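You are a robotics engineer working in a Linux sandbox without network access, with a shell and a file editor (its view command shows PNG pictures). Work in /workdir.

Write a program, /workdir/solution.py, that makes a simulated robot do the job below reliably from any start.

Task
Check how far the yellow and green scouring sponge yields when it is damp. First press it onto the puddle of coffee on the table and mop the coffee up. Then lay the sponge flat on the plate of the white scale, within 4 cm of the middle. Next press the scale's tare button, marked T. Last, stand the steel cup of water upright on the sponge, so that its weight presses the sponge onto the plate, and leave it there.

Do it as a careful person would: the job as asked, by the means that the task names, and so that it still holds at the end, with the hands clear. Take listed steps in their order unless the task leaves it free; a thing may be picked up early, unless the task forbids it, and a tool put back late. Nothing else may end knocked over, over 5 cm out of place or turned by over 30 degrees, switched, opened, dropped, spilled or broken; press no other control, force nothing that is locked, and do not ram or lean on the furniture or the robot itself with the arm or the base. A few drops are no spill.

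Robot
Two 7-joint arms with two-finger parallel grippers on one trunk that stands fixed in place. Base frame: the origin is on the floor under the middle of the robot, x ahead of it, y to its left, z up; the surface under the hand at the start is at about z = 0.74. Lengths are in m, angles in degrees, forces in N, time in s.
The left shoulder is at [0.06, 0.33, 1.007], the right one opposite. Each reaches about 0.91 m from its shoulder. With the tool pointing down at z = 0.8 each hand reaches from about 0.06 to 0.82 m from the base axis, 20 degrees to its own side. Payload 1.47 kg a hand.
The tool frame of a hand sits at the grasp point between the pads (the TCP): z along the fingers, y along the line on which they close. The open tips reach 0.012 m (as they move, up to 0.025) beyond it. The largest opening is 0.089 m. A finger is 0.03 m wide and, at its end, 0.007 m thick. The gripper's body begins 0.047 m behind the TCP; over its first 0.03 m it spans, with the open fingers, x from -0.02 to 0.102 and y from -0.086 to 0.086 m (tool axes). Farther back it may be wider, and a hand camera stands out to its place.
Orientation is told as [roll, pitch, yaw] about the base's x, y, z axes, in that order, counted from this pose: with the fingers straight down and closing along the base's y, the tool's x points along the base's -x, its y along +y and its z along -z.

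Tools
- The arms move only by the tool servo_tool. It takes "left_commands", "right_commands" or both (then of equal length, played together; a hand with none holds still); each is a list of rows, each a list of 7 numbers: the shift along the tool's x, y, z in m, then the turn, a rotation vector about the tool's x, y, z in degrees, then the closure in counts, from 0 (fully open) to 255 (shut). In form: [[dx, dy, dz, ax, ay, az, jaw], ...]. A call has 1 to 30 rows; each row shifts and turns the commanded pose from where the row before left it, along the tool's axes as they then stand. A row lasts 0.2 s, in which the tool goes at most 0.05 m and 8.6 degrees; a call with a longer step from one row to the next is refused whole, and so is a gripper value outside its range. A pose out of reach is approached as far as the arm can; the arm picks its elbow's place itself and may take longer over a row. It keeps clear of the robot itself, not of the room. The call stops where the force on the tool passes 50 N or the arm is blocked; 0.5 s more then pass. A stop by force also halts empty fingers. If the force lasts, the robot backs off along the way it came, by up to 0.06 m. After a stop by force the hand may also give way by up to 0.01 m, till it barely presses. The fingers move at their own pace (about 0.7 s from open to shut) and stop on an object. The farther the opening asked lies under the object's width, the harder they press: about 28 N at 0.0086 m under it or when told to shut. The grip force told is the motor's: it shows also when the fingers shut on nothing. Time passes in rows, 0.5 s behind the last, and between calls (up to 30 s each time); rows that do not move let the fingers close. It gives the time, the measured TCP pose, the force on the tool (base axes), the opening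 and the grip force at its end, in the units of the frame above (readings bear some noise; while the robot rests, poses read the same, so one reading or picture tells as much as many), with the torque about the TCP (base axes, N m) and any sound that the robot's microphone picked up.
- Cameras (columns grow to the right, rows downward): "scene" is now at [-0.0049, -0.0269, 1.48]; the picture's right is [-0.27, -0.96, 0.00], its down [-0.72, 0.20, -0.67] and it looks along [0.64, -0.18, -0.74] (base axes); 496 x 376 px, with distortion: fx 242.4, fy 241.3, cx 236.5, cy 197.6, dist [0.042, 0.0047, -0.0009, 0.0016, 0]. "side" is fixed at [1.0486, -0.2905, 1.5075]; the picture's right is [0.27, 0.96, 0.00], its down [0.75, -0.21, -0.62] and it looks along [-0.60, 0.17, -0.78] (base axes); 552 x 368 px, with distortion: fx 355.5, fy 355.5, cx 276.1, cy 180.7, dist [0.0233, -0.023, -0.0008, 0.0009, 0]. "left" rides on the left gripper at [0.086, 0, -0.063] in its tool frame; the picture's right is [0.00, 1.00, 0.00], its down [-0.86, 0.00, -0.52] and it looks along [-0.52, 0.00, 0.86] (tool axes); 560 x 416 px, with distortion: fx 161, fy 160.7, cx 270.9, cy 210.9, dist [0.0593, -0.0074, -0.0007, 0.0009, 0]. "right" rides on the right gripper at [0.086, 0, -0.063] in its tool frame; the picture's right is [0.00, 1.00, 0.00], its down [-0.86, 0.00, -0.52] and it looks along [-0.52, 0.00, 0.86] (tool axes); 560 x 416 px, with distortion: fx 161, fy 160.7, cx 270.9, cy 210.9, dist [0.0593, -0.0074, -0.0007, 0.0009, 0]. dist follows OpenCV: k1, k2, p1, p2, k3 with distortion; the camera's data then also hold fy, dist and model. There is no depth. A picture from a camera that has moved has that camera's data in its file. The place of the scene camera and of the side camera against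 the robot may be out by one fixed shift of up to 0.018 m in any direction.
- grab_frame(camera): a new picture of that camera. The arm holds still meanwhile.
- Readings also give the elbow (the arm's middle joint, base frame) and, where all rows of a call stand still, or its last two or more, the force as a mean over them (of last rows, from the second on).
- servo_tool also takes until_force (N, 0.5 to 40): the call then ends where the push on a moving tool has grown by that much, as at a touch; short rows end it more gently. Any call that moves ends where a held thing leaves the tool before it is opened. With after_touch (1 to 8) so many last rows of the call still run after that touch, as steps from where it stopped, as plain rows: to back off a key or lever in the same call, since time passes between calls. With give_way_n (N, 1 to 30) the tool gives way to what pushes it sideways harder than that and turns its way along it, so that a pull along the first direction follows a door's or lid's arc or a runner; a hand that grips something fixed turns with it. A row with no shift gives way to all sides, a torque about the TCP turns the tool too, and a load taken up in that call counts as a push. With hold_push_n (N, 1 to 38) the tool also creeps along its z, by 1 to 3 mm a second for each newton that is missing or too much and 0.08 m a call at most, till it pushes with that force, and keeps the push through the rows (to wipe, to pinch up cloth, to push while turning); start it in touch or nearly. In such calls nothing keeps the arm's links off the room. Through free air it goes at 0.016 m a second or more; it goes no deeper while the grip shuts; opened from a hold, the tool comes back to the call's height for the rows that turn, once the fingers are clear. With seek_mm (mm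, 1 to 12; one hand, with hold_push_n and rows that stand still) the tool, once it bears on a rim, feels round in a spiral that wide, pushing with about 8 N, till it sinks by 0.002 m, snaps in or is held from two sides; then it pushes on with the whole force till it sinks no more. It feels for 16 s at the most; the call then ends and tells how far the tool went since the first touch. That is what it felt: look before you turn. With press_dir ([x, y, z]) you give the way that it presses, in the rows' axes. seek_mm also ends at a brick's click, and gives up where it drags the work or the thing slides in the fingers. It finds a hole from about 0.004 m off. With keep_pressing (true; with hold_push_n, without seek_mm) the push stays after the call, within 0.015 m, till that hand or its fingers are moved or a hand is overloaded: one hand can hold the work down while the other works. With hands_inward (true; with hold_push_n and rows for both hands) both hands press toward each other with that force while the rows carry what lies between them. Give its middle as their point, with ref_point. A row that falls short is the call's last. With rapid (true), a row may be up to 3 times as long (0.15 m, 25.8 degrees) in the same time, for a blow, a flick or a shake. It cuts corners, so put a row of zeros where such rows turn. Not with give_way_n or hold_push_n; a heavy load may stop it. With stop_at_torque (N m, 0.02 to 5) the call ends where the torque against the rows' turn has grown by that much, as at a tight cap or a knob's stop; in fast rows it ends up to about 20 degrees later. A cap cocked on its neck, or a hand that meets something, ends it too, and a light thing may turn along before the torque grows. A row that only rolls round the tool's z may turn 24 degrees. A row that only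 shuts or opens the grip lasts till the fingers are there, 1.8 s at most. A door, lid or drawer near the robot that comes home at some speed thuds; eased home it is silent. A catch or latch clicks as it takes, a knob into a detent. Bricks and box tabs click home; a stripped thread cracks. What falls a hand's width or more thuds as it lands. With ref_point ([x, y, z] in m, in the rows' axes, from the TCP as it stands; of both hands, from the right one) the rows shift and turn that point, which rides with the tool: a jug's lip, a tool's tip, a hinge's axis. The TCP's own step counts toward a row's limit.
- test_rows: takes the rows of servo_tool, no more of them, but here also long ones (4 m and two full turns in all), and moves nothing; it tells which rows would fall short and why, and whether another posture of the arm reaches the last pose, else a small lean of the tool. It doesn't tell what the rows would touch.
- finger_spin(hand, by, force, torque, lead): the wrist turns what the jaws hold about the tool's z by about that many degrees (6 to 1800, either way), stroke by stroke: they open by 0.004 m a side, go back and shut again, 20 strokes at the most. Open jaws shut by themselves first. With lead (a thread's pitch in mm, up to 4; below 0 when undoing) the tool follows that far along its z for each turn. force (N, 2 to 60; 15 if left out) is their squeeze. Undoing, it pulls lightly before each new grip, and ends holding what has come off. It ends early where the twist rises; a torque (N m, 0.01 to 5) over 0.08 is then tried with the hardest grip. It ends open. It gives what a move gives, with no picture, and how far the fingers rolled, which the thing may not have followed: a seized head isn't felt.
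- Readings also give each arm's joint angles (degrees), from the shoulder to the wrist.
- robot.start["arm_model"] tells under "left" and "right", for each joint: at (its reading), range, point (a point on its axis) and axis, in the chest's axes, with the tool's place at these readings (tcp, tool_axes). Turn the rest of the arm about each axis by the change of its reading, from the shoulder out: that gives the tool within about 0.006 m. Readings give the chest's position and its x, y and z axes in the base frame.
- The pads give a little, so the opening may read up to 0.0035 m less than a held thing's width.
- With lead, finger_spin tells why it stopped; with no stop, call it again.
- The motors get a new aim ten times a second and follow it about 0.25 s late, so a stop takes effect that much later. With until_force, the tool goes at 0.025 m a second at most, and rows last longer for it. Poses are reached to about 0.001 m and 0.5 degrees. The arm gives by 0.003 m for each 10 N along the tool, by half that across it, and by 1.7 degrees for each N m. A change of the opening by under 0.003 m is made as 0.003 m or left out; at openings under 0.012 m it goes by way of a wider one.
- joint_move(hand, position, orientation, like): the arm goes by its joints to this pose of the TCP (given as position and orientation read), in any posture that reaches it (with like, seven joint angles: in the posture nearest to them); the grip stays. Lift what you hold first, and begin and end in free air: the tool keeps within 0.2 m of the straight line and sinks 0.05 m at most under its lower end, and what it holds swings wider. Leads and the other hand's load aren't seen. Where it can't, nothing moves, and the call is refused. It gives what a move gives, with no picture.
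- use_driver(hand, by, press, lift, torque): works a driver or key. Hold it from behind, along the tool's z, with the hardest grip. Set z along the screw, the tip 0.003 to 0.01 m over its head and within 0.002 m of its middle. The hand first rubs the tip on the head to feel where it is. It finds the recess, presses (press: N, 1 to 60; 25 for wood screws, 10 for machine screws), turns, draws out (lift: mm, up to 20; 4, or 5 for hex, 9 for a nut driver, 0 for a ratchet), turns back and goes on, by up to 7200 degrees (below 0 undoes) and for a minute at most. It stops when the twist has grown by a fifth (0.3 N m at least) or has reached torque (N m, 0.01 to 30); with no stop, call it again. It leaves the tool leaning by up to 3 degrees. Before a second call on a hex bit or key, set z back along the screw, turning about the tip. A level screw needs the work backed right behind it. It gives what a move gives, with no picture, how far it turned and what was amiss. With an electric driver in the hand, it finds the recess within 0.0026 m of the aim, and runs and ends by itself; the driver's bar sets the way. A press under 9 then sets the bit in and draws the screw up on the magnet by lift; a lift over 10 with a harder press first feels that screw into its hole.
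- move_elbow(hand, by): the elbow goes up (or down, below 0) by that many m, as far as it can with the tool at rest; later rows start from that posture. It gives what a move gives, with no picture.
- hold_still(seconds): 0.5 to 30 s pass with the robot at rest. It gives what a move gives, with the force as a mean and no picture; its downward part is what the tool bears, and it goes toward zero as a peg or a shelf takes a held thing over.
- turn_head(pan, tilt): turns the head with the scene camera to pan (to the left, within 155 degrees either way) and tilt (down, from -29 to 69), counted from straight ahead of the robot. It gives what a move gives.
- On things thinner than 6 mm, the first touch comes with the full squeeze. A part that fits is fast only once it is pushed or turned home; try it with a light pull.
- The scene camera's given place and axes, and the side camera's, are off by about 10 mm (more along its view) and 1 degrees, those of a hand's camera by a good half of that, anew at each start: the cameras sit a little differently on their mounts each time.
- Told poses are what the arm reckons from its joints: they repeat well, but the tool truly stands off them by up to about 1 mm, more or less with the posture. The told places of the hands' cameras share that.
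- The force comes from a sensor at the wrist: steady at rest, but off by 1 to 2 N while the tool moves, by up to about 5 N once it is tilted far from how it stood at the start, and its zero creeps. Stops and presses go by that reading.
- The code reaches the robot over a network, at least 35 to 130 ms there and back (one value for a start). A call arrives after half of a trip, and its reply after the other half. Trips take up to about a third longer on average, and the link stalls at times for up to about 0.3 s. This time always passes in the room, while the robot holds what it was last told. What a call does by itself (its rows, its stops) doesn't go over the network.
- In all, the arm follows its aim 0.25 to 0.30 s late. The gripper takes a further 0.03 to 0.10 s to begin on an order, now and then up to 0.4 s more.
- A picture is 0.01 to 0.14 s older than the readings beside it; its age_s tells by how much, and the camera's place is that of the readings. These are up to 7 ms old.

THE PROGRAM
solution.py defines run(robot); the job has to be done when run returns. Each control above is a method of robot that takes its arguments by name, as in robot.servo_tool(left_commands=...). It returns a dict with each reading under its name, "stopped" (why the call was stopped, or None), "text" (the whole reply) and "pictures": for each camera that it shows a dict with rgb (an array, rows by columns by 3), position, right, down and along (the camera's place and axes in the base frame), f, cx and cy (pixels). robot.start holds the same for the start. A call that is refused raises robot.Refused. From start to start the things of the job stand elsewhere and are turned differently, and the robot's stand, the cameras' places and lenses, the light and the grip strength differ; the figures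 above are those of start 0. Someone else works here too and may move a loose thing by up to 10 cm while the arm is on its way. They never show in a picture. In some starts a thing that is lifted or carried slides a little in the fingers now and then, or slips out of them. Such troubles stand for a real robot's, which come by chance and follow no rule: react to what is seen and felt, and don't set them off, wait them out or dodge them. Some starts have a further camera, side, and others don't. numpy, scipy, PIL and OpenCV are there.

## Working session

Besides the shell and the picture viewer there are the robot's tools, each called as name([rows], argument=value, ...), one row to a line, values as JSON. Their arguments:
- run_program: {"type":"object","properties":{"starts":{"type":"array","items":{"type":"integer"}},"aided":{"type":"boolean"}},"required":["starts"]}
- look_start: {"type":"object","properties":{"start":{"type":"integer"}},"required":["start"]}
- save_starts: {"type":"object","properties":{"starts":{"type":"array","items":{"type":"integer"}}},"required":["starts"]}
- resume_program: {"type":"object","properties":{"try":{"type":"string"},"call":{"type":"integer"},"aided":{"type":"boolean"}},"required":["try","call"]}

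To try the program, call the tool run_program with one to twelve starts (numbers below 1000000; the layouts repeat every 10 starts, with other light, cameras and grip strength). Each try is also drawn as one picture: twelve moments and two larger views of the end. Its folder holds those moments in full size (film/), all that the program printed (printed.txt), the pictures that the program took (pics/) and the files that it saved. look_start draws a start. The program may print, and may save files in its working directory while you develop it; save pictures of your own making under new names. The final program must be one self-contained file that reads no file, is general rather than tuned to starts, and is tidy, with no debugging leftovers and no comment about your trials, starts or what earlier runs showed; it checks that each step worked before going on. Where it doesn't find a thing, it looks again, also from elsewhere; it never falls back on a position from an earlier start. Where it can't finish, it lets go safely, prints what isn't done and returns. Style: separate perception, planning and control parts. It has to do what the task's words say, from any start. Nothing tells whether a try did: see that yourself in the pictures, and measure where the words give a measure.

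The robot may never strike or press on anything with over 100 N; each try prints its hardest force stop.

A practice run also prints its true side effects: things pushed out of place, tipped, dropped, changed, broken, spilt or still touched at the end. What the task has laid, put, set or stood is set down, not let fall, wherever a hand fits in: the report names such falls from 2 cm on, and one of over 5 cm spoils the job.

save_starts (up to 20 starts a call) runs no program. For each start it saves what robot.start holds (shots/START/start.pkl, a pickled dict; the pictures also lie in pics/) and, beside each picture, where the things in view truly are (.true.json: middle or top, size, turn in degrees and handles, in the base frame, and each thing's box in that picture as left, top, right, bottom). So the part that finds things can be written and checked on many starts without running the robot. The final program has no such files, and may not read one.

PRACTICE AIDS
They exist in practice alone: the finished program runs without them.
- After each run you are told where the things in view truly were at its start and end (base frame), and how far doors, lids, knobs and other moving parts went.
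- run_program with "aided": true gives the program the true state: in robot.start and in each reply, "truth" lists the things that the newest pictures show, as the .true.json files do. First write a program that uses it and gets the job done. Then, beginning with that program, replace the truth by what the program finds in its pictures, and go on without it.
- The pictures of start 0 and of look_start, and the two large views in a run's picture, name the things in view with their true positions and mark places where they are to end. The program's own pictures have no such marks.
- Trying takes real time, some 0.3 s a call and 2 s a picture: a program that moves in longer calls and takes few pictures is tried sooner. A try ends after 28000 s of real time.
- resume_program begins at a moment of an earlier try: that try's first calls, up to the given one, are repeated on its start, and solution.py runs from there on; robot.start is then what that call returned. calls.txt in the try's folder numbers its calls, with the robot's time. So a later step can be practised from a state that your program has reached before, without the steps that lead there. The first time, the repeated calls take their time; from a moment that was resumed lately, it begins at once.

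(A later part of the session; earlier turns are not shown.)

```bash
cd /workdir && cat parts/d_see*
```

```text
# ======================================================================================
# Perception: outlines
# ======================================================================================
def lightness(colours):
    """Log of the blue channel, in which white and steel stand out from wood and wicker."""
    return np.log(colours[..., 2] + 12.0)


def darkness(colours):
    return -lightness(colours)


def greenness(colours):
    return np.log(colours[..., 1] + 8.0) - np.log(colours[..., 0] + 8.0)


def yellowness(colours):
    return 2 * np.log(colours[..., 1] + 8.0) - np.log(colours[..., 0] + 8.0) - np.log(colours[..., 2] + 8.0)


def blurred(image, sigma):
    return cv2.GaussianBlur(image.astype(np.float32), (0, 0), sigma)


class Outline:
    """A level rounded rectangle, as points with outward normals; a circle if the corners meet."""

    def __init__(self, length, width, corner, count=72):
        angles = np.linspace(0, 2 * np.pi, 360, endpoint=False) + np.pi / 360
        normals = np.c_[np.cos(angles), np.sin(angles)]
        ring = np.sign(normals) * (np.array([length, width]) / 2 - corner) + corner * normals
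        run = np.r_[0, np.cumsum(np.linalg.norm(np.diff(ring, axis=0, append=ring[:1]), axis=1))]
        at = np.linspace(0, run[-1], count, endpoint=False)
        self.points, self.normals = (
            np.c_[[np.interp(at, run[:-1], column, period=run[-1]) for column in table.T]].T
            for table in (ring, normals))
        self.radius = float(np.linalg.norm(ring, axis=1).max())
        self.round = length == width == 2 * corner

    def placed(self, centre, heading):
        axes = np.array([unit(heading), unit(heading + 90)])
        return centre + self.points @ axes, self.normals @ axes

    def search(self, views, chart, channel, softness, signed=True):
        """The best place and heading on the chart, and how well the edges agree there (0 to 1)."""
        fields, weight = np.zeros((len(views), 2, *chart.shape), np.float32), np.zeros(chart.shape, np.float32)
        for field, view in zip(fields, views):
            colours, seen = view.sample(chart.points)
            seen = cv2.erode(seen.astype(np.uint8), np.ones((5, 5), np.uint8))
            slopes = np.array(np.gradient(blurred(channel(colours), 1.0)))
            field[:] = -slopes * seen / (np.hypot(*slopes) + softness)
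            weight += seen
        if not signed:
            fields = np.stack([fields[:, 0] ** 2 - fields[:, 1] ** 2, 2 * fields[:, 0] * fields[:, 1]], 1)
        field = fields.sum(0)
        half = int(self.radius / chart.step) + 2
        best = (-1.0, None, None)
        for turn in (0,) if self.round else range(-90, 90, 3):
            points, normals = self.placed(np.zeros(3), turn)
            down, across = normals[:, 0], normals[:, 1]
            votes = (down, across) if signed else (down ** 2 - across ** 2, 2 * down * across)
            cells = tuple(np.round(points[:, :2] / chart.step).astype(int).T + half)
            sums = []
            for image, values in zip((*field, weight), (*votes, np.ones(len(points)))):
                kernel = np.zeros((2 * half + 1,) * 2, np.float32)
                np.add.at(kernel, cells, values / len(points))
                sums.append(cv2.filter2D(image, -1, kernel, borderType=cv2.BORDER_CONSTANT))
            score = (sums[0] + sums[1]) / np.maximum(sums[2], 0.6 * len(views))
            if score.max() > best[0]:
                best = (float(score.max()), chart.point(*np.unravel_index(score.argmax(), chart.shape)),
                        chart.heading + turn)
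        return best

    def _edges(self, view, centre, heading, channel, reach, signed):
        """Where the picture has its edge across each point of the outline."""
        points, normals = self.placed(centre, heading)
        offsets = np.linspace(-1.5 * reach, 1.5 * reach, 49)
        colours, seen = view.sample(points[:, None] + offsets[:, None] * normals[:, None])
        profile = cv2.GaussianBlur(channel(colours), (9, 3), sigmaX=2.0, sigmaY=0.8)
        fall = -np.gradient(profile, axis=1)[:, 8:-8]
        fall = fall if signed else np.abs(fall)
        peak = fall.argmax(1)
        found = seen[:, 8:-8].all(1) & (peak > 0) & (peak < fall.shape[1] - 1) & (fall.max(1) > 0.004)
        return found, points + offsets[8:-8][peak, None] * normals

    def fit(self, views, centre, heading, channel, reaches, height_slack, signed=True):
        """Refine place, height and heading on the edges; also the share of the outline that fits."""
        expected_z, share = centre[2], 0.0
        for reach in reaches:
            index, edges, eyes = [], [], []
            for view in views:
                found, points = self._edges(view, centre, heading, channel, reach, signed)
                index += list(np.flatnonzero(found))
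                edges += list(points[found])
                eyes += [view.position] * int(found.sum())
            if len(index) < 12:
                return centre, heading, 0.0
            eyes = np.array(eyes)
            rays = np.array(edges) - eyes

            def gaps(pose):
                points, normals = self.placed(pose[:3], 0.0 if self.round else pose[3] * 500)
                hits = eyes + rays * ((pose[2] - eyes[:, 2]) / rays[:, 2])[:, None]
                return ((hits - points[index]) * normals[index]).sum(1)

            def residuals(pose):
                misses = gaps(pose) / 0.001
                return np.r_[misses / np.sqrt(1 + misses ** 2 / 4), (pose[2] - expected_z) / height_slack]

            pose = least_squares(residuals, np.r_[centre, heading / 500], x_scale=0.001).x
            centre, heading = pose[:3], heading if self.round else pose[3] * 500
            share = float((np.abs(gaps(pose)) < 0.0018).sum() / (len(self.points) * len(views)))
        return centre, heading, share


FIXED = 1e-5    # slack for a height that is known
SCALE_OUTLINE = Outline(SCALE_LENGTH, SCALE_WIDTH, 0.02, 120)
BUTTON_OUTLINE = Outline(2 * BUTTON_RADIUS, 2 * BUTTON_RADIUS, BUTTON_RADIUS, 24)
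SPONGE_OUTLINE = Outline(SPONGE_LENGTH, SPONGE_WIDTH, 0.007)
RIM_OUTLINE = Outline(2 * CUP_RADIUS, 2 * CUP_RADIUS, CUP_RADIUS)


# ======================================================================================
# Perception: the things
# ======================================================================================
@dataclass
class Scale:
    top: np.ndarray
    heading: float      # from the display toward the plate

    def point(self, back, left=0.0):
        return self.top + back * unit(self.heading) + left * unit(self.heading + 90)

    @property
    def plate(self):
        return self.point(PLATE_SETBACK)

    @property
    def display(self):
        return self.point(PANEL_SETBACK)

    @property
    def button(self):
        return self.point(PANEL_SETBACK, BUTTON_ASIDE) + BUTTON_HEIGHT * UP


@dataclass
class Sponge:
    top: np.ndarray
    heading: float      # of its long side


def find_scale(views, near, span, height_slack=FIXED, heading=None):
    """The white scale within `span` of `near`; its button tells the ends apart unless `heading` does."""
    score, top, turn = SCALE_OUTLINE.search(views, Chart(near, 2 * span + 0.3, 2 * span + 0.3, 0.004), lightness, 0.06)
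    if score < 0.35:
        return None
    top, turn, share = SCALE_OUTLINE.fit(views, top, turn, lightness, (0.016, 0.008, 0.005), height_slack)
    if share < 0.25:
        return None
    if heading is not None:
        return Scale(top, heading + wrap(turn - heading, 180))
    ends = [Scale(top, wrap(turn + flip)) for flip in (0, 180)]
    scores = [BUTTON_OUTLINE.search(views, Chart(end.button, 0.036, 0.036, 0.001), darkness, 0.03)[0] for end in ends]
    return ends[int(np.argmax(scores))] if abs(scores[0] - scores[1]) > 0.15 else None


def find_button(view, scale):
    """The middle of the top of the dark round tare button."""
    score, centre, _ = BUTTON_OUTLINE.search([view], Chart(scale.button, 0.05, 0.05, 0.001), darkness, 0.03)
    if score < 0.4:
        return None
    centre, _, share = BUTTON_OUTLINE.fit([view], centre, 0.0, darkness, (0.003,), FIXED)
    return centre if share > 0.6 else None


def count_digits(view, scale):
    """How many digits the display shows, from the width of its centred text; None if unreadable."""
    chart = Chart(scale.display, 0.012, 0.056, 0.0005, scale.heading)
    colours, seen = chart.picture([view])
    if not seen.all():
        return None
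    shade = blurred(np.log(colours[..., 1] + 8.0), 1.0)
    ground = cv2.morphologyEx(shade, cv2.MORPH_CLOSE, np.ones((25, 25), np.uint8), borderType=cv2.BORDER_REPLICATE)
    ink = (ground - shade).max(0)
    if ink.max() < 0.25:
        return None
    marks = (np.flatnonzero(ink > 0.4 * ink.max()) - chart.middle[1]) * chart.step
    if abs(marks[0] + marks[-1]) > 0.008:
        return None
    return int(np.searchsorted([0.022, 0.0355, 0.0455], marks[-1] - marks[0]))


def find_sponge(views, near, span):
    """The sponge lying flat within `span` of `near`, a point at about the height of its top."""
    chart = Chart(near, 2 * span + 0.13, 2 * span + 0.13, 0.002)
    colours, seen = chart.picture(views)
    hue, saturation, _ = cv2.split(cv2.cvtColor(blurred(colours, 1.0) / 255, cv2.COLOR_RGB2HSV))
    for lowest, highest, channel in ((105, 185, greenness), (44, 75, yellowness)):
        mask = seen & (hue > lowest) & (hue < highest) & (saturation > 0.3)
        mask = cv2.morphologyEx(mask.astype(np.uint8), cv2.MORPH_OPEN, np.ones((5, 5), np.uint8))
        found = []
        for contour in cv2.findContours(mask, cv2.RETR_EXTERNAL, cv2.CHAIN_APPROX_SIMPLE)[0]:
            if not 0.45 < cv2.contourArea(contour) * chart.step ** 2 / (SPONGE_LENGTH * SPONGE_WIDTH) < 1.7:
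                continue
            column, row = cv2.minAreaRect(contour)[0]
            score, top, heading = SPONGE_OUTLINE.search(
                views, Chart(chart.point(row, column), 0.17, 0.17, 0.002), channel, 0.03)
            top, heading, share = SPONGE_OUTLINE.fit(views, top, heading, channel, (0.008, 0.004), FIXED)
            if score > 0.35 and share > 0.3:
                found.append((score + share, Sponge(top, heading)))
        if found:
            return max(found, key=lambda entry: entry[0])[1]
    return None


def find_cup(views, near, span, on_dark=True):
    """The middle of the steel cup's rim within `span` of `near`, a point at the rim's height."""
    chart = Chart(near, 2 * span + 0.09, 2 * span + 0.09, 0.002 if span > 0.05 else 0.001)
    score, rim, _ = RIM_OUTLINE.search(views, chart, lightness, 20 * chart.step, on_dark)
    if score < 0.4:
        return None
    rim, _, share = RIM_OUTLINE.fit(views, rim, 0.0, lightness, (0.005, 0.003), FIXED, on_dark)
    return rim if share > 0.3 else None


def measure_slide(view, rim):
    """How far the held cup has slid down in the fingers from `rim`, by the outermost ring of sharp edges."""
    drops, shifts = np.arange(-0.004, 0.04, 0.002), np.arange(-0.004, 0.0041, 0.001)
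    centres = rim + box_corners(shifts, shifts, -drops)
    ring, normals = RIM_OUTLINE.placed(np.zeros(3), 0.0)
    (inner, seen), (outer, _) = (view.sample(centres[:, None] + ring + side * normals) for side in (-0.0007, 0.0007))
    steps = np.abs(np.log(inner + 25) - np.log(outer + 25)).mean(-1)
    sharpness = ((steps / (steps + 0.1) * seen).sum(1) / np.maximum(seen.sum(1), 1)).reshape(-1, len(drops)).max(0)
    return float(drops[np.argmax(sharpness > 0.92 * sharpness.max())])


def locate_sponge(views, table, scale):
    """The sponge anywhere in the work area, on the table or on the scale."""
    return (find_sponge(views, scale.top + SPONGE_HEIGHT * UP, 0.06)
            or find_sponge(views, at_height(WORK_AREA, table + SPONGE_HEIGHT), WORK_SPAN))


def locate_cup(views, table):
    """The cup's rim anywhere in the work area, with the cup on the tray or on the table."""
    rim = find_cup(views, at_height(WORK_AREA, table + TRAY_FLOOR_HEIGHT + CUP_HEIGHT), WORK_SPAN - 0.05)
    if rim is None:
        return None
    colours, seen = Chart(at_height(rim, table), 0.13, 0.13, 0.005).picture(views)
    on_tray = np.median(colours[seen][:, 0]) < 100
    return rim if on_tray else rim - TRAY_FLOOR_HEIGHT * UP


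def find_coffee(views, near, span, known=None):
    """Points of the table that are under coffee, or None where the place isn't in view.

    Coffee is darker and redder than the wood round it. The puddle is the largest such patch that
    has bare wood on most sides; given `known`, its points, every patch near these counts.
    """
    chart = Chart(near, 2 * span, 2 * span, 0.002)
    colours, seen = chart.picture(views)
    colours = blurred(colours, 0.8) + 4
    red, green, blue = np.log(colours).transpose(2, 0, 1)
    wooden = seen & (red - green > 0.15) & (red - green < 0.6) & (green > blue) & (green > np.log(55))
    if wooden.sum() < 200:
        return None
    wood_green, wood_tint = np.median(green[wooden]), np.median((red - green)[wooden])
    wet = seen & (green < wood_green - 0.35) & (red - green > wood_tint + 0.1) & (red - green < wood_tint + 0.7)
    wet = cv2.morphologyEx(wet.astype(np.uint8), cv2.MORPH_OPEN, np.ones((2, 2), np.uint8))
    if known is not None:
        was_wet = np.zeros(chart.shape, np.uint8)
        was_wet[tuple(np.clip(np.round(chart.cell(known)).astype(int), 0, np.array(chart.shape) - 1).T)] = 1
        if seen[was_wet > 0].mean() < 0.98:
            return None
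        return chart.points[(wet > 0) & (cv2.dilate(was_wet, np.ones((11, 11), np.uint8)) > 0)]
    bare = seen & (green > wood_green - 0.3) & (red - green < wood_tint + 0.15)
    count, labels, stats, _ = cv2.connectedComponentsWithStats(wet)
    for label in sorted(range(1, count), key=lambda i: -stats[i, cv2.CC_STAT_AREA]):
        patch = (labels == label).astype(np.uint8)
        ring = cv2.dilate(patch, np.ones((15, 15), np.uint8)) > cv2.dilate(patch, np.ones((7, 7), np.uint8))
        if 0.0004 < patch.sum() * chart.step ** 2 < 0.03 and (bare & wooden)[ring].mean() > 0.55:
            return chart.points[patch > 0]
    return None


def find_kettle(views, near, span, scale):
    """Spheres (x, y, z, radius) round the white kettle, the tall thing in the arm's way; `near` is on the table."""
    def shade(view, points):
        colours, seen = view.sample(points)
        return np.where(seen, lightness(colours), np.nan)

    def radius_at(height):
        return 0.082 - 0.1 * height

    def mean_contrast(contrasts, least):
        contrasts = np.clip(contrasts, -1.0, 1.0)
        return np.nansum(contrasts, 0) / np.maximum(np.isfinite(contrasts).sum(0), least)

    chart = Chart(near, 2 * span, 2 * span, 0.005)
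    flanks, lids = [], []
    for view in views:
        toward = (view.position - chart.points) * [1, 1, 0]
        toward /= np.linalg.norm(toward, axis=-1, keepdims=True) + 1e-9
        for aside in (np.cross(UP, toward), np.cross(toward, UP)):
            lid = shade(view, chart.points + KETTLE_HEIGHT * UP + 0.035 * (toward + aside))
            for height in (0.07, 0.12, 0.17):
                axis, radius = chart.points + height * UP, radius_at(height)
                flanks.append(shade(view, axis + radius * (0.65 * toward + 0.76 * aside))
                              - shade(view, axis + (radius + 0.015) * aside))
                lids.append(shade(view, axis + radius * (0.8 * toward + 0.6 * aside)) - lid)
    score = blurred(mean_contrast(flanks, 3 * len(views)) + mean_contrast(lids, 3 * len(views)), 1.0)
    score[np.linalg.norm((chart.points - scale.top)[..., :2], axis=-1) < SCALE_WIDTH] = 0.0
    if score.max() < 0.8:
        return np.zeros((0, 4))
    foot = chart.point(*np.unravel_index(score.argmax(), chart.shape))

    def place(turn, out, height):
        return foot + out * unit(turn) + height * UP

    turns = np.arange(0, 360, 4)
    wall = np.array([[place(turn, radius_at(height), height) for height in (0.08, 0.11, 0.14)] for turn in turns])
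    strips = []
    for view in views:
        facing = ((view.position - wall) * (wall - foot))[..., :2].sum(-1) > 0
        shades = np.where(facing, shade(view, wall), np.nan)
        strips += list((np.minimum(np.roll(shades, 4, 0), np.roll(shades, -4, 0)) - shades).T)
    gauge = mean_contrast(strips, 6)
    handle = turns[gauge.argmax()] + KETTLE_GAUGE_TO_HANDLE if gauge.max() > 0.3 else heading_of(-foot)
    bow = [(0.085, 0.203), (0.115, 0.197), (0.124, 0.165), (0.124, 0.13), (0.124, 0.095), (0.11, 0.062)]
    spheres = [(*place(0, 0, height), radius_at(height) + 0.006) for height in (0.04, 0.08, 0.12, 0.16, 0.186)]
    spheres += [(*place(turn, 0.045, KETTLE_HEIGHT - 0.008), 0.022) for turn in range(0, 360, 40)]
    spheres += [(*place(handle + 180, 0.07, 0.21), 0.022)]
    return np.array(spheres + [(*place(handle, out, height), 0.024) for out, height in bow])
```

```bash
cd /workdir && cat parts/e_plan*
```

```text
# ======================================================================================
# Planning: the arm in the room
# ======================================================================================
# Spheres round the arm: link, centre from the shoulder with all joints at zero, radius.
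ARM_SPHERES = np.array([
    (3, 0.0525, 0.0, 0.293, 0.06), (3, 0.0525, -0.05, 0.293, 0.055), (3, 0.0525, -0.085, 0.293, 0.05),
    (4, 0.0525, 0.06, 0.293, 0.052), (4, 0.01, 0.045, 0.35, 0.045), (4, -0.025, 0.01, 0.41, 0.045),
    (4, -0.025, 0.0, 0.455, 0.045), (5, -0.025, -0.005, 0.5, 0.042), (5, -0.025, -0.04, 0.54, 0.036),
    (5, -0.025, -0.075, 0.585, 0.034), (5, -0.025, -0.07, 0.635, 0.042), (6, -0.025, 0.0, 0.635, 0.045),
    (6, -0.025, 0.045, 0.635, 0.04), (6, -0.1, 0.0, 0.625, 0.045), (6, -0.1, 0.0, 0.68, 0.042),
    (7, -0.1, 0.0, 0.73, 0.04), (7, -0.1, 0.0, 0.78, 0.045)])
# Spheres round the open gripper and its camera: centre in tool axes, radius.
GRIPPER_SPHERES = np.array([
    (0.0, 0.045, 0.0, 0.018), (0.0, -0.045, 0.0, 0.018), (0.0, 0.055, -0.03, 0.021), (0.0, -0.055, -0.03, 0.021),
    (0.0, 0.06, -0.06, 0.027), (0.0, -0.06, -0.06, 0.027), (0.04, 0.0, -0.075, 0.03), (0.083, 0.0, -0.075, 0.032)])
# Joint angles within which the arm is neither stretched nor folded onto itself or the trunk.
EASY_RANGE = np.array([(-120, 120), (-45, 116), (-175, 175), (25, 175), (-175, 175), (-50, 140), (-175, 175)])
HOME_JOINTS = np.array([34.0, -14.0, 0.0, 118.0, 0.0, 47.0, 0.0])      # high over the middle of the table
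PARK_JOINTS = np.array([5.0, -30.0, 0.0, 120.0, 0.0, 70.0, 0.0])       # drawn back to its own side
OUTBOARD_LIMIT = 0.18       # beyond the shoulder; the room farther to the side is never surveyed
LEAST_EASE, AMPLE_EASE = 0.004, 0.035


class ArmModel:
    """Kinematics of one arm, for many postures (rows of joint angles in degrees) at once."""

    def __init__(self, told, chest, chest_axes):
        self.at, self.range = np.array(told["at"]), np.array(told["range"])
        self.pivots = chest + np.array(told["point"]) @ chest_axes
        self.hinges = np.array(told["axis"]) @ chest_axes
        self.hinges /= np.linalg.norm(self.hinges, axis=1, keepdims=True)
        self.tcp = chest + np.array(told["tcp"]) @ chest_axes
        self.tool_axes = Rotation.from_matrix((np.array(told["tool_axes"]) @ chest_axes).T).as_matrix()
        self.shoulder = self.pivots[0]
        self.outward = np.sign(self.shoulder[1])
        links = ARM_SPHERES[:, 0].astype(int) - 1
        turns, shifts = (array[0, links] for array in self._links(np.zeros((1, 7))))
        on_arm = np.einsum("sji,sj->si", turns, self.shoulder + ARM_SPHERES[:, 1:4] @ chest_axes - shifts)
        self.centres = np.vstack([on_arm, self.tcp + GRIPPER_SPHERES[:, :3] @ self.tool_axes.T])
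        self.radii = np.r_[ARM_SPHERES[:, 4], GRIPPER_SPHERES[:, 3]]
        self.carriers = np.r_[links, [6] * len(GRIPPER_SPHERES)]

    def _links(self, joints):
        """The turn and shift that carry each link from the told posture into these."""
        turn, shift, turns, shifts = np.eye(3), np.zeros(3), [], []
        for pivot, hinge, angle in zip(self.pivots, self.hinges, np.radians(joints - self.at).T):
            cross, angle = np.cross(np.eye(3), hinge), angle[:, None, None]
            place = turn @ pivot + shift
            turn = turn @ (np.eye(3) + np.sin(angle) * cross + (1 - np.cos(angle)) * (cross @ cross))
            shift = place - turn @ pivot
            turns.append(turn)
            shifts.append(shift)
        return np.stack(turns, 1), np.stack(shifts, 1)

    def pose(self, joints):
        turns, shifts = self._links(joints[None])
        return Pose(turns[0, 6] @ self.tcp + shifts[0, 6], turns[0, 6] @ self.tool_axes)

    def spheres(self, joints):
        turns, shifts = self._links(joints)
        return np.einsum("nsij,sj->nsi", turns[:, self.carriers], self.centres) + shifts[:, self.carriers]

    def solve(self, joints, positions, axes, rounds):
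        """Least joint motion toward the poses, as the servo makes it; also how far each still is off."""
        for _ in range(rounds):
            turns, shifts = self._links(joints)
            tcp = turns[:, 6] @ self.tcp + shifts[:, 6]
            twist = Rotation.from_matrix(axes @ (turns[:, 6] @ self.tool_axes).transpose(0, 2, 1)).as_rotvec()
            error = np.c_[positions - tcp, 0.25 * twist]
            hinges = np.einsum("njik,jk->nji", turns, self.hinges)
            pivots = np.einsum("njik,jk->nji", turns, self.pivots) + shifts
            columns = np.concatenate([np.cross(hinges, tcp[:, None] - pivots), 0.25 * hinges], 2)
            normal = columns.transpose(0, 2, 1) @ columns + 1e-4 * np.eye(6)
            change = np.degrees(columns @ np.linalg.solve(normal, error[..., None]))[..., 0]
            change /= np.maximum(1, np.abs(change).max(1, keepdims=True) / 17)
            joints = np.clip(joints + change, *self.range.T)
        return joints, np.linalg.norm(error, axis=1)

    def bearing(self, point):
        return heading_of(point - self.shoulder)


@dataclass
class Way:
    """One way to do a step: the lean of the fingers, their headings at its stations, and its tool poses."""
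    lean: float
    headings: tuple
    route: list
    cost: float = 0.0
    entry: np.ndarray = None    # joint angles at the route's first pose


class Planner:
    """Rates motions of one arm by their ease: the least gap (m) to the room and to the joints' limits."""

    def __init__(self, arm, table, obstacles):
        self.arm, self.table, self.obstacles = arm, table, obstacles

    def _ease(self, joints, in_transit=False):
        centres, radii = self.arm.spheres(joints), self.arm.radii
        gaps = cdist(centres.reshape(-1, 3), self.obstacles[:, :3]) - self.obstacles[:, 3]
        gaps = gaps.min(1).reshape(len(joints), -1)
        gaps = np.minimum(gaps, OUTBOARD_LIMIT - (centres[..., 1] - self.arm.shoulder[1]) * self.arm.outward)
        over_table = centres[..., 2] - self.table - (0.07 if in_transit else 0.02)
        count = len(radii) if in_transit else len(ARM_SPHERES)
        margin = np.minimum(joints - EASY_RANGE[:, 0], EASY_RANGE[:, 1] - joints).min(1)
        return np.min([(gaps - radii).min(1), (over_table - radii)[:, :count].min(1), 0.002 * margin], 0)

    def swing_ease(self, start, end):
        """Ease of moves by the joints between postures."""
        start, end = np.broadcast_arrays(np.atleast_2d(start), np.atleast_2d(end))
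        return np.min([self._ease(start + share * (end - start), True) for share in np.linspace(0, 1, 16)], 0)

    def choose(self, ways):
        """The best way, with the posture to enter it in; None if none keeps clear."""
        positions = np.array([[pose.position for pose in way.route] for way in ways])
        axes = np.array([[pose.axes for pose in way.route] for way in ways])
        swivels = np.linspace(-70, 80, 11)
        which = np.repeat(np.arange(len(ways)), len(swivels))
        toward = -self.arm.outward * self.arm.bearing(positions[0, 0])
        seeds = np.tile([(toward + swivel, 35, -1.1 * swivel, 100, 0, 40, 0) for swivel in swivels], (len(ways), 1))
        entries, miss = self.arm.solve(seeds, positions[which, 0], axes[which, 0], 40)
        joints, ease = entries, np.where(miss < 0.002, self.swing_ease(HOME_JOINTS, entries), -1.0)
        for leg in range(positions.shape[1] - 1):
            which, entries, joints, ease = (array[ease > LEAST_EASE] for array in (which, entries, joints, ease))
            if not len(which):
                return None
            start, start_axes = positions[which, leg], axes[which, leg]
            shift = positions[which, leg + 1] - start
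            twist = Rotation.from_matrix(start_axes.transpose(0, 2, 1) @ axes[which, leg + 1]).as_rotvec()
            count = int(max(np.linalg.norm(shift, axis=1).max() / 0.025, np.linalg.norm(twist, axis=1).max() / 0.1)) + 1
            for share in np.arange(1, count + 1) / count:
                turned = start_axes @ Rotation.from_rotvec(share * twist).as_matrix()
                joints, miss = self.arm.solve(joints, start + share * shift, turned, 3)
                ease = np.minimum(ease, np.where(miss < 0.002, self._ease(joints), -1.0))
        ease = np.minimum(ease, self.swing_ease(joints, HOME_JOINTS))
        costs = np.array([way.cost for way in ways])[which] + 2e-5 * np.abs(entries - HOME_JOINTS).sum(1)
        best = np.argmax(np.where(ease > LEAST_EASE, np.minimum(ease, AMPLE_EASE) - costs, -np.inf))
        return replace(ways[which[best]], entry=entries[best]) if ease[best] > LEAST_EASE else None


# ======================================================================================
# Planning: the ways to do each step
# ======================================================================================
APPROACH, HOVER = 0.13, 0.06        # heights over a grasp from which the hand looks at it
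SPONGE_CARRY = 0.045                # of the sponge's underside over the table
CUP_CARRY = TRAY_RIM_HEIGHT + 0.03  # of the cup's foot over the table
STAND_OFF, PUDDLE_STAND_OFF = 0.11, 0.13    # short of a place, so that the held thing doesn't hide it
BEST_LEAN = 35


def sponge_pose(foot, heading, lean):
    """The tool pose that holds the sponge across its width, the middle of its underside at `foot`."""
    return Pose(foot + SPONGE_HEIGHT * UP - 0.003 * unit(heading), leaning(heading, lean))


def cup_pose(rim, heading, lean):
    """The tool pose that has the cup as deep between the pads as the gripper's body lets it."""
    axes = leaning(heading, lean)
    return Pose(rim + axes @ [-0.01, 0.0, min(0.02, 0.04 - CUP_RADIUS * np.sin(np.radians(lean)))], axes)


def press_pose(button, heading, lean):
    """The tool pose that has the lower edge of the shut finger tips on the button."""
    axes = leaning(heading, lean)
    return Pose(button - axes @ [-0.015, 0.0, finger_reach(0.0)], axes)


def sponge_ways(arm, sponge, table, puddle, goal, goal_headings):
    """Take the sponge, mop at `puddle` unless that is None, and lay it at `goal`."""
    ways, carry = [], table + SPONGE_CARRY
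    mop_headings = [arm.bearing(puddle) + turn * arm.outward for turn in (0, 35)] if puddle is not None else [None]
    for flip, lean, mop, lay in product((0, 180), (43, 35, 27, 18, 8), mop_headings, goal_headings):
        take = wrap(sponge.heading + flip)
        grasp = sponge_pose(sponge.top - SPONGE_HEIGHT * UP, take, lean)
        route = [grasp.raised(APPROACH), grasp, sponge_pose(at_height(sponge.top, carry), take, lean)]
        if puddle is not None:
            wipe = sponge_pose(puddle, mop, lean)
            route += [wipe.raised(SPONGE_CARRY), wipe, wipe.raised(SPONGE_CARRY),
                      sponge_pose(at_height(puddle - PUDDLE_STAND_OFF * unit(mop), carry + 0.02), mop, lean)]
        down = sponge_pose(goal, lay, lean)
        route += [sponge_pose(at_height(goal - STAND_OFF * unit(lay), carry), lay, lean),
                  sponge_pose(at_height(goal, carry), lay, lean), down, down.raised(APPROACH)]
        ways.append(Way(lean, (take, mop, lay), route, 3e-4 * abs(lean - BEST_LEAN) + 3e-5 * abs(wrap(take - lay))))
    return ways


def tare_ways(arm, button):
    ways = []
    for turn, lean in product((-40, -20, 0, 20, 40), (35, 25, 45)):
        heading = arm.bearing(button) + turn
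        press = press_pose(button, heading, lean)
        route = [press.raised(APPROACH), press, press.raised(APPROACH)]
        ways.append(Way(lean, (heading,), route, 3e-4 * abs(lean - BEST_LEAN) + 1e-4 * abs(turn)))
    return ways


def cup_ways(arm, rim, table, seat):
    """Take the cup by its rim and stand it on `seat`."""
    ways, lifted = [], at_height(rim, table + CUP_CARRY + CUP_HEIGHT)
    for take, lean, turn in product(range(-75, 76, 15), (27, 35, 43, 50, 57), (-30, -10, 10)):
        stand = arm.bearing(seat) - turn * arm.outward
        grasp, down = cup_pose(rim, take, lean), cup_pose(seat + CUP_HEIGHT * UP, stand, lean)
        route = [grasp.raised(APPROACH), grasp, cup_pose(lifted, take, lean),
                 cup_pose(at_height(seat - STAND_OFF * unit(stand), lifted[2]), stand, lean),
                 cup_pose(at_height(seat, lifted[2]), stand, lean), down, down.raised(HOVER), down.raised(0.1)]
        ways.append(Way(lean, (take, stand), route, 3e-4 * abs(lean - BEST_LEAN) + 3e-5 * abs(take - stand)))
    return ways


def mopping_strokes(coffee, heading):
    """The puddle's middle, and points for the sponge's middle that sweep its underside over all of it."""
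    axes = np.array([unit(heading), unit(heading + 90)])
    low, high = (coffee @ axes.T).min(0), (coffee @ axes.T).max(0)
    middle = at_height((low + high) / 2 @ axes, coffee[0, 2])
    ahead, aside = np.maximum((high - low) / 2 - [0.028, 0.012], 0.01)
    lanes = np.linspace(-ahead, ahead, 2 + int(ahead / 0.015))
    return middle, [middle + np.array([lane, side * (-1) ** i * aside]) @ axes
                    for i, lane in enumerate(lanes) for side in (1, -1)]


def survey_poses(arm, table, again):
    """High poses from which the hand's camera sees the table from several sides; others when looking `again`."""
    if again:
        spots = [(0.42, 0.15, 0, 20), (0.5, -0.1, 30, 15), (0.62, -0.02, 45, 35), (0.66, 0.12, -10, 35), (0.55, 0.2, -25, 30)]
    else:
        spots = [(0.45, 0.05, 30, 25), (0.6, -0.06, 65, 30), (0.68, 0.1, 10, 50), (0.6, 0.15, 10, 5), (0.62, 0.24, -40, 25)]
    return [Pose(np.array([ahead, aside * arm.outward, table + 0.34 + 0.08 * max(aside, 0)]),
                 leaning(-heading * arm.outward, lean)) for ahead, aside, heading, lean in spots]
```

```bash
cd /workdir && cat parts/f_ctl*
```

```text
# ======================================================================================
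# Control: a hand
# ======================================================================================
class Setback(Exception):
    """A step didn't work; the hand lets go, looks round afresh and tries again."""


class Impasse(Exception):
    """The job can't be taken any further."""


class Hand:
    def __init__(self, robot, side):
        self.robot, self.side, self.reading = robot, side, robot.start
        self.arm = ArmModel(robot.start["arm_model"][side], np.array(robot.start["chest position"]),
                            np.array(robot.start["chest axes"]))
        self.jaw = 0
        self.mount = None       # of its camera, once calibrated
        self.taken_at = None    # the pose in which it took what it holds

    def read(self, name):
        return np.array(self.reading[f"{self.side}_{name}"], float)

    @property
    def pose(self):
        return Pose(self.read("position"), axes_from_reading(self.read("orientation")))

    @property
    def joints(self):
        return self.read("joint angles")

    def _servo(self, rows, **options):
        """Play the rows; the reason for a stop, or None."""
        for first in range(0, len(rows), 30):
            self.reading = self.robot.servo_tool(**{f"{self.side}_commands": rows[first:first + 30]}, **options)
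            if self.reading["stopped"]:
                return self.reading["stopped"]
        return None

    def _rows(self, poses, step, turn):
        rows, here = [], self.pose
        for goal in poses:
            twist = Rotation.from_matrix(here.axes.T @ goal.axes).as_rotvec(degrees=True)
            shift = goal.position - here.position
            count = int(max(np.linalg.norm(shift) / step, np.linalg.norm(twist) / turn)) + 1
            for row in range(count):
                axes = here.axes @ Rotation.from_rotvec(twist * row / count, degrees=True).as_matrix()
                rows.append([*(shift @ axes / count).tolist(), *(twist / count).tolist(), self.jaw])
            here = goal
        return rows

    def go(self, *poses, step=0.035, turn=7.0, **options):
        """Move through the poses on straight lines; `step` (m) and `turn` (degrees) a row set the pace."""
        stopped = self._servo(self._rows(poses, step, turn), **options)
        if stopped or np.linalg.norm(self.pose.position - poses[-1].position) > 0.008:
            raise Setback(stopped or f"the {self.side} hand fell short of its aim")

    def swing(self, joints):
        """Move by the joints into this posture."""
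        pose = self.arm.pose(joints)
        self.reading = self.robot.joint_move(hand=self.side, position=pose.position.tolist(),
                                             orientation=reading_from_axes(pose.axes).tolist(), like=joints.tolist())
        if self.reading["stopped"] or np.abs(self.joints - joints).max() > 15:
            raise Setback(self.reading["stopped"] or f"the {self.side} arm took another posture than planned")

    def rise_to(self, height):
        if self.pose.position[2] < height - 0.005:
            self._servo(self._rows([Pose(at_height(self.pose.position, height), self.pose.axes)], 0.02, 7.0))

    def set_opening(self, opening):
        self.jaw = int(round(255 * (1 - opening / FULL_OPENING)))
        self._servo([[0.0] * 6 + [self.jaw]])

    def let_go(self):
        """Open in two stages, so that the thing settles before the fingers leave it."""
        self.set_opening(min(self.read("width") + 0.004, FULL_OPENING))
        self.set_opening(FULL_OPENING)
        self.taken_at = None

    def grips(self, narrowest, widest, force):
        return narrowest < self.read("width") < widest and self.read("gripper_force") > force

    def upward_force(self, seconds=0.5):
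        self.reading = self.robot.hold_still(seconds=seconds)
        return self.read("wrist_force")[2]

    def touch_down(self, lowest, force, step=0.002):
        """Sink no farther than `lowest` until something bears the hand; whether something does."""
        free = self.upward_force()
        for _ in range(5):
            stopped = self._servo(self._rows([lowest], step, 2.0), until_force=force)
            if self.upward_force() - free > 1.2:
                return True
            if not stopped:
                break
        return False

    def look(self, hide=None, past_fingers=False):
        """A picture from the hand's camera; `hide` gives the corners of a held thing, from the TCP."""
        pose = self.pose
        view = View(self.robot.grab_frame(camera=self.side)["pictures"][self.side], self.mount,
                    (pose.position, pose.axes, self.read("width"), not past_fingers))
        if hide is not None:
            view.hide(pose.position + hide)
        return view


# ======================================================================================
# Control: the job
# ======================================================================================
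STEPS = ("mopping up the coffee", "laying the sponge on the scale", "taring the scale", "standing the cup on the sponge")
ATTEMPTS = 9
NUDGE = 0.015           # a thing found farther than this from its last place calls for a new plan
PLATE_TOLERANCE = 0.025


class Job:
    def __init__(self, robot):
        self.robot = robot
        self.hands = [Hand(robot, "right"), Hand(robot, "left")]
        self.hand = self.hands[0]       # the one at work; the other is parked
        self.table = ROUGH_TABLE_HEIGHT
        self.scale = self.sponge = self.cup = self.coffee = None
        self.kettle = np.zeros((0, 4))
        self.balked = []                # (place, heading, lean) of grasps that met something on the way down
        self.regrips = 0
        self.mopped = self.tared = self.cup_set = self.cup_confirmed = False

    @property
    def sponge_laid(self):
        return (self.mopped and self.sponge is not None
                and level_distance(self.sponge.top, self.scale.plate) < PLATE_TOLERANCE)

    def run(self):
        try:
            self.lift_hands()
            for _ in range(ATTEMPTS):
                try:
                    self.work()
                    break
                except (Setback, self.robot.Refused) as setback:
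                    print(f"Setback: {setback}")
                    self.back_off()
        except (Impasse, Setback, self.robot.Refused) as impasse:
            print(f"Stopping: {impasse}")
        finally:
            self.stand_clear()
        done = (self.mopped, self.sponge_laid, self.tared, self.cup_confirmed)
        left = [step for step, is_done in zip(STEPS, done) if not is_done]
        print("Not done: " + ", ".join(left) + "." if left else "All done.")

    def work(self):
        if not self.cup_set:
            self.survey()
            for _ in range(2):
                if not self.sponge_laid:
                    self.move_sponge()
            if not self.sponge_laid:
                raise Setback("the sponge isn't on the middle of the plate")
            if not self.tared:
                self.tare()
            self.move_cup()
        self.confirm_cup()

    # ---- getting about ----------------------------------------------------------------
    def planner(self, hand):
        other = next(each.arm for each in self.hands if each is not hand)
        parked = np.c_[other.spheres(PARK_JOINTS[None])[0], other.radii + 0.02]
        return Planner(hand.arm, self.table, np.vstack([self.kettle, parked]))

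    def swing(self, joints):
        """Take the working arm into a posture, by way of its home unless the direct way is clear."""
        if self.planner(self.hand).swing_ease(self.hand.joints, joints)[0] < 0.025:
            self.hand.swing(HOME_JOINTS)
        self.hand.swing(joints)

    def lift_hands(self):
        for hand in self.hands:
            hand.rise_to(self.table + 0.39)
        self.hands[1].swing(PARK_JOINTS)

    def change_to(self, hand):
        if hand is not self.hand:
            self.swing(PARK_JOINTS)
            self.hand = hand
        if hand.mount is None:
            self.look_round()

    def begin(self, *choices):
        """Bring a hand to the start of the best way, out of the first choice (ways for an arm) that has one."""
        for ways_for, hand in product(choices, self.hands):
            way = self.planner(hand).choose([self.marked_down(way) for way in ways_for(hand.arm)])
            if way is not None:
                self.change_to(hand)
                self.swing(way.entry)
                return way
        raise Setback("no arm has a clear way for the next step")

    def marked_down(self, way):
        balks = sum(1 + (lean == way.lean) for place, heading, lean in self.balked
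                    if level_distance(place, way.route[1].position) < 0.02 and abs(wrap(heading - way.headings[0])) < 10)
        return replace(way, cost=way.cost + 0.02 * balks)

    def back_off(self):
        """Put a held thing back where it was taken, open the fingers and rise clear."""
        hand = self.hand
        if hand.taken_at is not None and hand.grips(0.03, FULL_OPENING, 2.0):
            rise = max(hand.pose.position[2] - hand.taken_at.position[2], SPONGE_CARRY)
            if level_distance(hand.pose.position, hand.taken_at.position) > 0.005:
                hand.rise_to(hand.taken_at.position[2] + rise)
                hand.go(hand.taken_at.raised(rise), step=0.012, turn=3.0)
            hand.touch_down(hand.taken_at.raised(-0.005), 3.0, step=0.003)
        if hand.jaw:
            hand.rise_to(self.table + SPONGE_HEIGHT)
            hand.let_go()
        hand.rise_to(self.table + SPONGE_HEIGHT + APPROACH + 0.03)

    def stand_clear(self):
        try:
            self.back_off()
            self.hand.swing(HOME_JOINTS)
        except (Setback, self.robot.Refused) as setback:
            print(f"The hand stays where it is: {setback}")

    # ---- looking ----------------------------------------------------------------------
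    def look_round(self, again=False):
        """Pictures from high over the table; the first such round also calibrates the hand's camera."""
        hand, views = self.hand, []
        hand.swing(HOME_JOINTS)
        for pose in survey_poses(hand.arm, self.table, again):
            hand.go(pose)
            views.append(hand.look())
        if hand.mount is None:
            hand.mount = calibrate_mount(views)
            for view in views if hand.mount is not None else ():
                view.set_mount(hand.mount)
        return views

    def survey(self):
        """Find all things, looking from further places and with the other hand while one is missing."""
        self.sponge = self.cup = scale = None
        for hand, again in product(self.hands, (False, True)):
            if hand is not self.hand:
                self.swing(PARK_JOINTS)
                self.hand = hand
            views = self.look_round(again)
            if hand.mount is None:
                continue
            scale = scale or self.note_scale(views)
            if scale is None:
                continue
            if self.coffee is None:
                self.coffee = find_coffee(views, at_height(WORK_AREA, self.table), WORK_SPAN)
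            if not len(self.kettle):
                self.kettle = find_kettle(views, at_height(WORK_AREA, self.table), WORK_SPAN, scale)
            self.sponge = self.sponge or locate_sponge(views, self.table, scale)
            self.cup = locate_cup(views, self.table) if self.cup is None else self.cup
            if self.coffee is not None and self.sponge is not None and self.cup is not None:
                return
        found = {"scale": scale, "coffee": self.coffee, "sponge": self.sponge, "cup": self.cup}
        raise Impasse("can't find the " + " or the ".join(name for name, thing in found.items() if thing is None))

    def note_scale(self, views):
        """Find the scale, and from it the table's height where that differs from the told one."""
        scale = find_scale(views, at_height(WORK_AREA, self.table + SCALE_HEIGHT), WORK_SPAN - 0.1, 0.02)
        if scale is None:
            return None
        error = scale.top[2] - SCALE_HEIGHT - self.table
        self.table += error - np.clip(error, -0.004, 0.004)
        self.scale = Scale(at_height(scale.top, self.table + SCALE_HEIGHT), scale.heading)
        return self.scale

    def recheck_scale(self, view):
        scale = find_scale([view], self.scale.top, 0.11, heading=self.scale.heading)
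        if scale is None or level_distance(scale.top, self.scale.top) > NUDGE:
            raise Setback("the scale isn't where it was")
        self.scale = scale

    def recheck_sponge(self, view):
        sponge = find_sponge([view], self.sponge.top, 0.04)
        turn = 0.0 if sponge is None else wrap(sponge.heading - self.sponge.heading, 180)
        if sponge is None or level_distance(sponge.top, self.sponge.top) > NUDGE or abs(turn) > 12:
            raise Setback("the sponge isn't where it was")
        self.sponge = Sponge(sponge.top, self.sponge.heading + turn)

    def recheck_cup(self, view):
        rim = find_cup([view], self.cup, 0.03)
        if rim is None or level_distance(rim, self.cup) > NUDGE:
            raise Setback("the cup isn't where it was")
        self.cup = rim

    def sink_onto(self, way, grasp_by_sight):
        """Lower the open hand round a thing in stages, looking before each and again before the fingers shut."""
        hand = self.hand
        hand.go(grasp_by_sight().raised(HOVER), step=0.02)
        grasp = grasp_by_sight()
        try:
            hand.go(grasp.raised(HOVER - 0.01), grasp, step=0.005, until_force=5.0)
        except Setback:
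            self.balked.append((grasp.position, way.headings[0], way.lean))
            raise
        grasp = grasp_by_sight()
        if level_distance(grasp.position, hand.pose.position) > 0.002:
            hand.go(grasp, step=0.005)

    # ---- the sponge -------------------------------------------------------------------
    def move_sponge(self):
        """Take the sponge, mop, and lay it on the plate; or, where no one grasp serves, nearer and better turned."""
        middle = self.coffee.mean(0)
        puddle = None if self.mopped else middle
        turned = self.hands[0].arm.bearing(middle)

        def to_plate(arm):
            headings = [arm.bearing(self.scale.plate) + turn * arm.outward for turn in (0, 20)]
            return sponge_ways(arm, self.sponge, self.table, puddle, self.scale.plate, headings)

        def to_table(arm):
            return sponge_ways(arm, self.sponge, self.table, puddle, middle, [turned, turned - 45, turned - 180])

        way = self.begin(to_plate, to_table)
        self.take_sponge(way)
        if not self.mopped:
            self.mop(way.headings[1], way.lean)
        self.lay_sponge(way.headings[2], way.lean, level_distance(way.route[-1].position, middle) > 0.01, middle)

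    def take_sponge(self, way):
        hand, flip = self.hand, way.headings[0] - self.sponge.heading

        def grasp_by_sight():
            self.recheck_sponge(hand.look())
            return sponge_pose(self.sponge.top - SPONGE_HEIGHT * UP, self.sponge.heading + flip, way.lean)

        self.sink_onto(way, grasp_by_sight)
        hand.set_opening(SPONGE_WIDTH - 0.018)
        hand.taken_at, self.sponge, self.tared = hand.pose, None, False
        hand.go(Pose(at_height(hand.pose.position, self.table + SPONGE_CARRY + SPONGE_HEIGHT), hand.pose.axes), step=0.015)
        self.require_sponge()

    def require_sponge(self):
        if not self.hand.grips(0.04, SPONGE_WIDTH, 2.0):
            raise Setback("the sponge isn't in the fingers")

    def look_past_sponge(self, heading):
        self.require_sponge()
        body = box_corners((-0.055, 0.056), (-0.037, 0.037), (-SPONGE_HEIGHT - 0.005, 0.003))
        return self.hand.look(hide=body @ turn_about("z", heading).T)

    def mop(self, heading, lean):
        hand = self.hand
        middle, strokes = mopping_strokes(self.coffee, heading)
        for force in (6.0, 7.5, 9.0):
            level = sponge_pose(middle, heading, lean)
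            hand.go(level.raised(SPONGE_CARRY), step=0.025)
            self.require_sponge()
            if not hand.touch_down(level.raised(-0.005), force, step=0.004):
                raise Setback("the sponge didn't meet the table")
            pressed = (hand.pose.position[2] - level.position[2] - 0.0015) * UP
            hand.go(level.raised(pressed[2]), step=0.002)
            hand.upward_force(1.5)
            path = [*strokes, *strokes[-2::-1], *strokes[1:], middle]
            hand.go(*(sponge_pose(point + pressed, heading, lean) for point in path), step=0.008)
            aside = sponge_pose(middle - PUDDLE_STAND_OFF * unit(heading), heading, lean)
            hand.go(level.raised(SPONGE_CARRY), aside.raised(SPONGE_CARRY + 0.02), step=0.02)
            left = find_coffee([self.look_past_sponge(heading)], middle, 0.1, known=self.coffee)
            if left is not None and len(left) <= 0.01 * len(self.coffee):
                self.mopped = True
                return
        raise Setback("some coffee is still on the table")

    def lay_sponge(self, heading, lean, on_plate, spot):
        hand, carry = self.hand, self.table + SPONGE_CARRY
        goal = self.scale.plate if on_plate else spot
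        hand.go(sponge_pose(at_height(goal - STAND_OFF * unit(heading), carry), heading, lean), step=0.025)
        if on_plate:
            self.recheck_scale(self.look_past_sponge(heading))
            goal = self.scale.plate
        down = sponge_pose(goal, heading, lean)
        hand.go(sponge_pose(at_height(goal, carry), heading, lean), step=0.02)
        self.require_sponge()
        if not hand.touch_down(down.raised(-0.005), 3.0, step=0.003):
            raise Setback("the sponge didn't come to rest")
        hand.let_go()
        hand.go(down.raised(HOVER), down.raised(APPROACH), step=0.02)
        self.sponge = find_sponge([hand.look()], goal + SPONGE_HEIGHT * UP, 0.05)
        if self.sponge is None:
            raise Setback("the sponge isn't lying where it was laid")

    # ---- the tare ---------------------------------------------------------------------
    def tare(self):
        way = self.begin(lambda arm: tare_ways(arm, self.scale.button))
        hand, heading = self.hand, way.headings[0]
        self.recheck_scale(hand.look())
        for force in (6.0, 9.0, 12.0):
            hand.go(press_pose(self.scale.button, heading, way.lean).raised(0.04), step=0.02)
            button = find_button(hand.look(), self.scale)
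            if button is None:
                raise Setback("the tare button isn't where it was")
            press = press_pose(button, heading, way.lean)
            hand.set_opening(0.0)
            hand.go(press.raised(0.012), step=0.01)
            pressed = hand.touch_down(press.raised(-0.008), force)
            hand.go(press.raised(HOVER), step=0.015)
            hand.set_opening(FULL_OPENING)
            if pressed and self.read_digits(press.raised(HOVER), heading, lambda digits: digits == 1):
                self.tared = True
                hand.go(press.raised(APPROACH))
                return
        raise Setback("the scale doesn't show zero")

    def read_digits(self, pose, heading, as_wanted):
        """Whether the number of digits on the display is as wanted, seen from `pose` or from near it."""
        for back, left, rise in ((0.0, 0.0, 0.0), (0.03, 0.04, 0.02), (0.06, 0.0, 0.05)):
            if rise:
                shift = -back * unit(heading) + left * unit(heading + 90) + rise * UP
                self.hand.go(Pose(pose.position + shift, pose.axes))
            digits = count_digits(self.hand.look(), self.scale)
            if digits is not None and as_wanted(digits):
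                return True
        return False

    # ---- the cup ----------------------------------------------------------------------
    def move_cup(self):
        way = self.begin(lambda arm: cup_ways(arm, self.cup, self.table, self.sponge.top))
        hand, (take, stand) = self.hand, way.headings

        def grasp_by_sight():
            self.recheck_cup(hand.look(past_fingers=True))
            return cup_pose(self.cup, take, way.lean)

        self.sink_onto(way, grasp_by_sight)
        hand.set_opening(2 * CUP_RADIUS + 0.003)
        hand.set_opening(2 * CUP_RADIUS - 0.015)
        hand.taken_at = hand.pose
        rim = at_height(self.cup, self.table + CUP_CARRY + CUP_HEIGHT)
        hand.go(cup_pose(rim, take, way.lean), step=0.008)
        slide = self.check_cup(rim)
        if slide > 0.008 and self.regrips < 2:
            self.regrips += 1
            raise Setback("the cup slid in the fingers and is taken afresh")

        rim = at_height(self.sponge.top - STAND_OFF * unit(stand), rim[2])
        self.carry_cup(cup_pose(rim, stand, way.lean), slide)
        body = box_corners((-0.04, 0.04), (-0.04, 0.04), (-CUP_HEIGHT - slide, 0.0)) @ turn_about("z", stand).T
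        seat = self.sponge.top
        self.recheck_sponge(hand.look(hide=body + at_height(rim, 0.02) - at_height(hand.pose.position, 0.0)))
        if level_distance(self.sponge.top, seat) > 0.007:
            seat = self.sponge.top
        self.sponge = Sponge(seat, self.sponge.heading)

        slide = self.check_cup(rim + (hand.pose.position - cup_pose(rim, stand, way.lean).position))
        self.carry_cup(cup_pose(at_height(seat, rim[2]), stand, way.lean), slide)
        down = cup_pose(seat + CUP_HEIGHT * UP, stand, way.lean)
        if not hand.touch_down(down.raised(-0.008), 3.5):
            raise Setback("the cup didn't come to rest on the sponge")
        hand.let_go()
        self.cup_set = True
        hand.go(down.raised(HOVER), step=0.008)

    def carry_cup(self, pose, slide):
        """Carry the cup gently to this pose, higher by what it has slid."""
        hand = self.hand
        hand.rise_to(pose.position[2] + slide - 0.003)
        hand.go(Pose(at_height(pose.position, max(pose.position[2], hand.pose.position[2])), pose.axes),
                step=0.005, turn=2.0, until_force=6.0)
        self.require_cup()

    def check_cup(self, rim):
        """How far the cup has slid down from `rim`."""
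        self.require_cup()
        return max(measure_slide(self.hand.look(past_fingers=True), rim), 0.0)

    def require_cup(self):
        if not self.hand.grips(2 * CUP_RADIUS - 0.011, 2 * CUP_RADIUS + 0.006, 8.0):
            raise Setback("the cup isn't in the fingers")

    def confirm_cup(self):
        """The rim must be over the sponge at the height of an upright cup, and the scale must bear it."""
        hand, expected = self.hand, self.sponge.top + (CUP_HEIGHT - 0.001) * UP
        pose, heading = hand.pose, heading_of(hand.pose.axes[:, 0])
        for back in (0.0, 0.04, 0.08):
            if back:
                hand.go(Pose(pose.position + back * (0.6 * UP - unit(heading)), pose.axes))
            rim = find_cup([hand.look()], expected, 0.03, on_dark=False)
            if rim is not None and level_distance(rim, expected) < NUDGE:
                self.cup_confirmed = self.read_digits(hand.pose, heading, lambda digits: digits > 1)
                break
        hand.rise_to(expected[2] + 0.09)


def run(robot):
    Job(robot).run()
```

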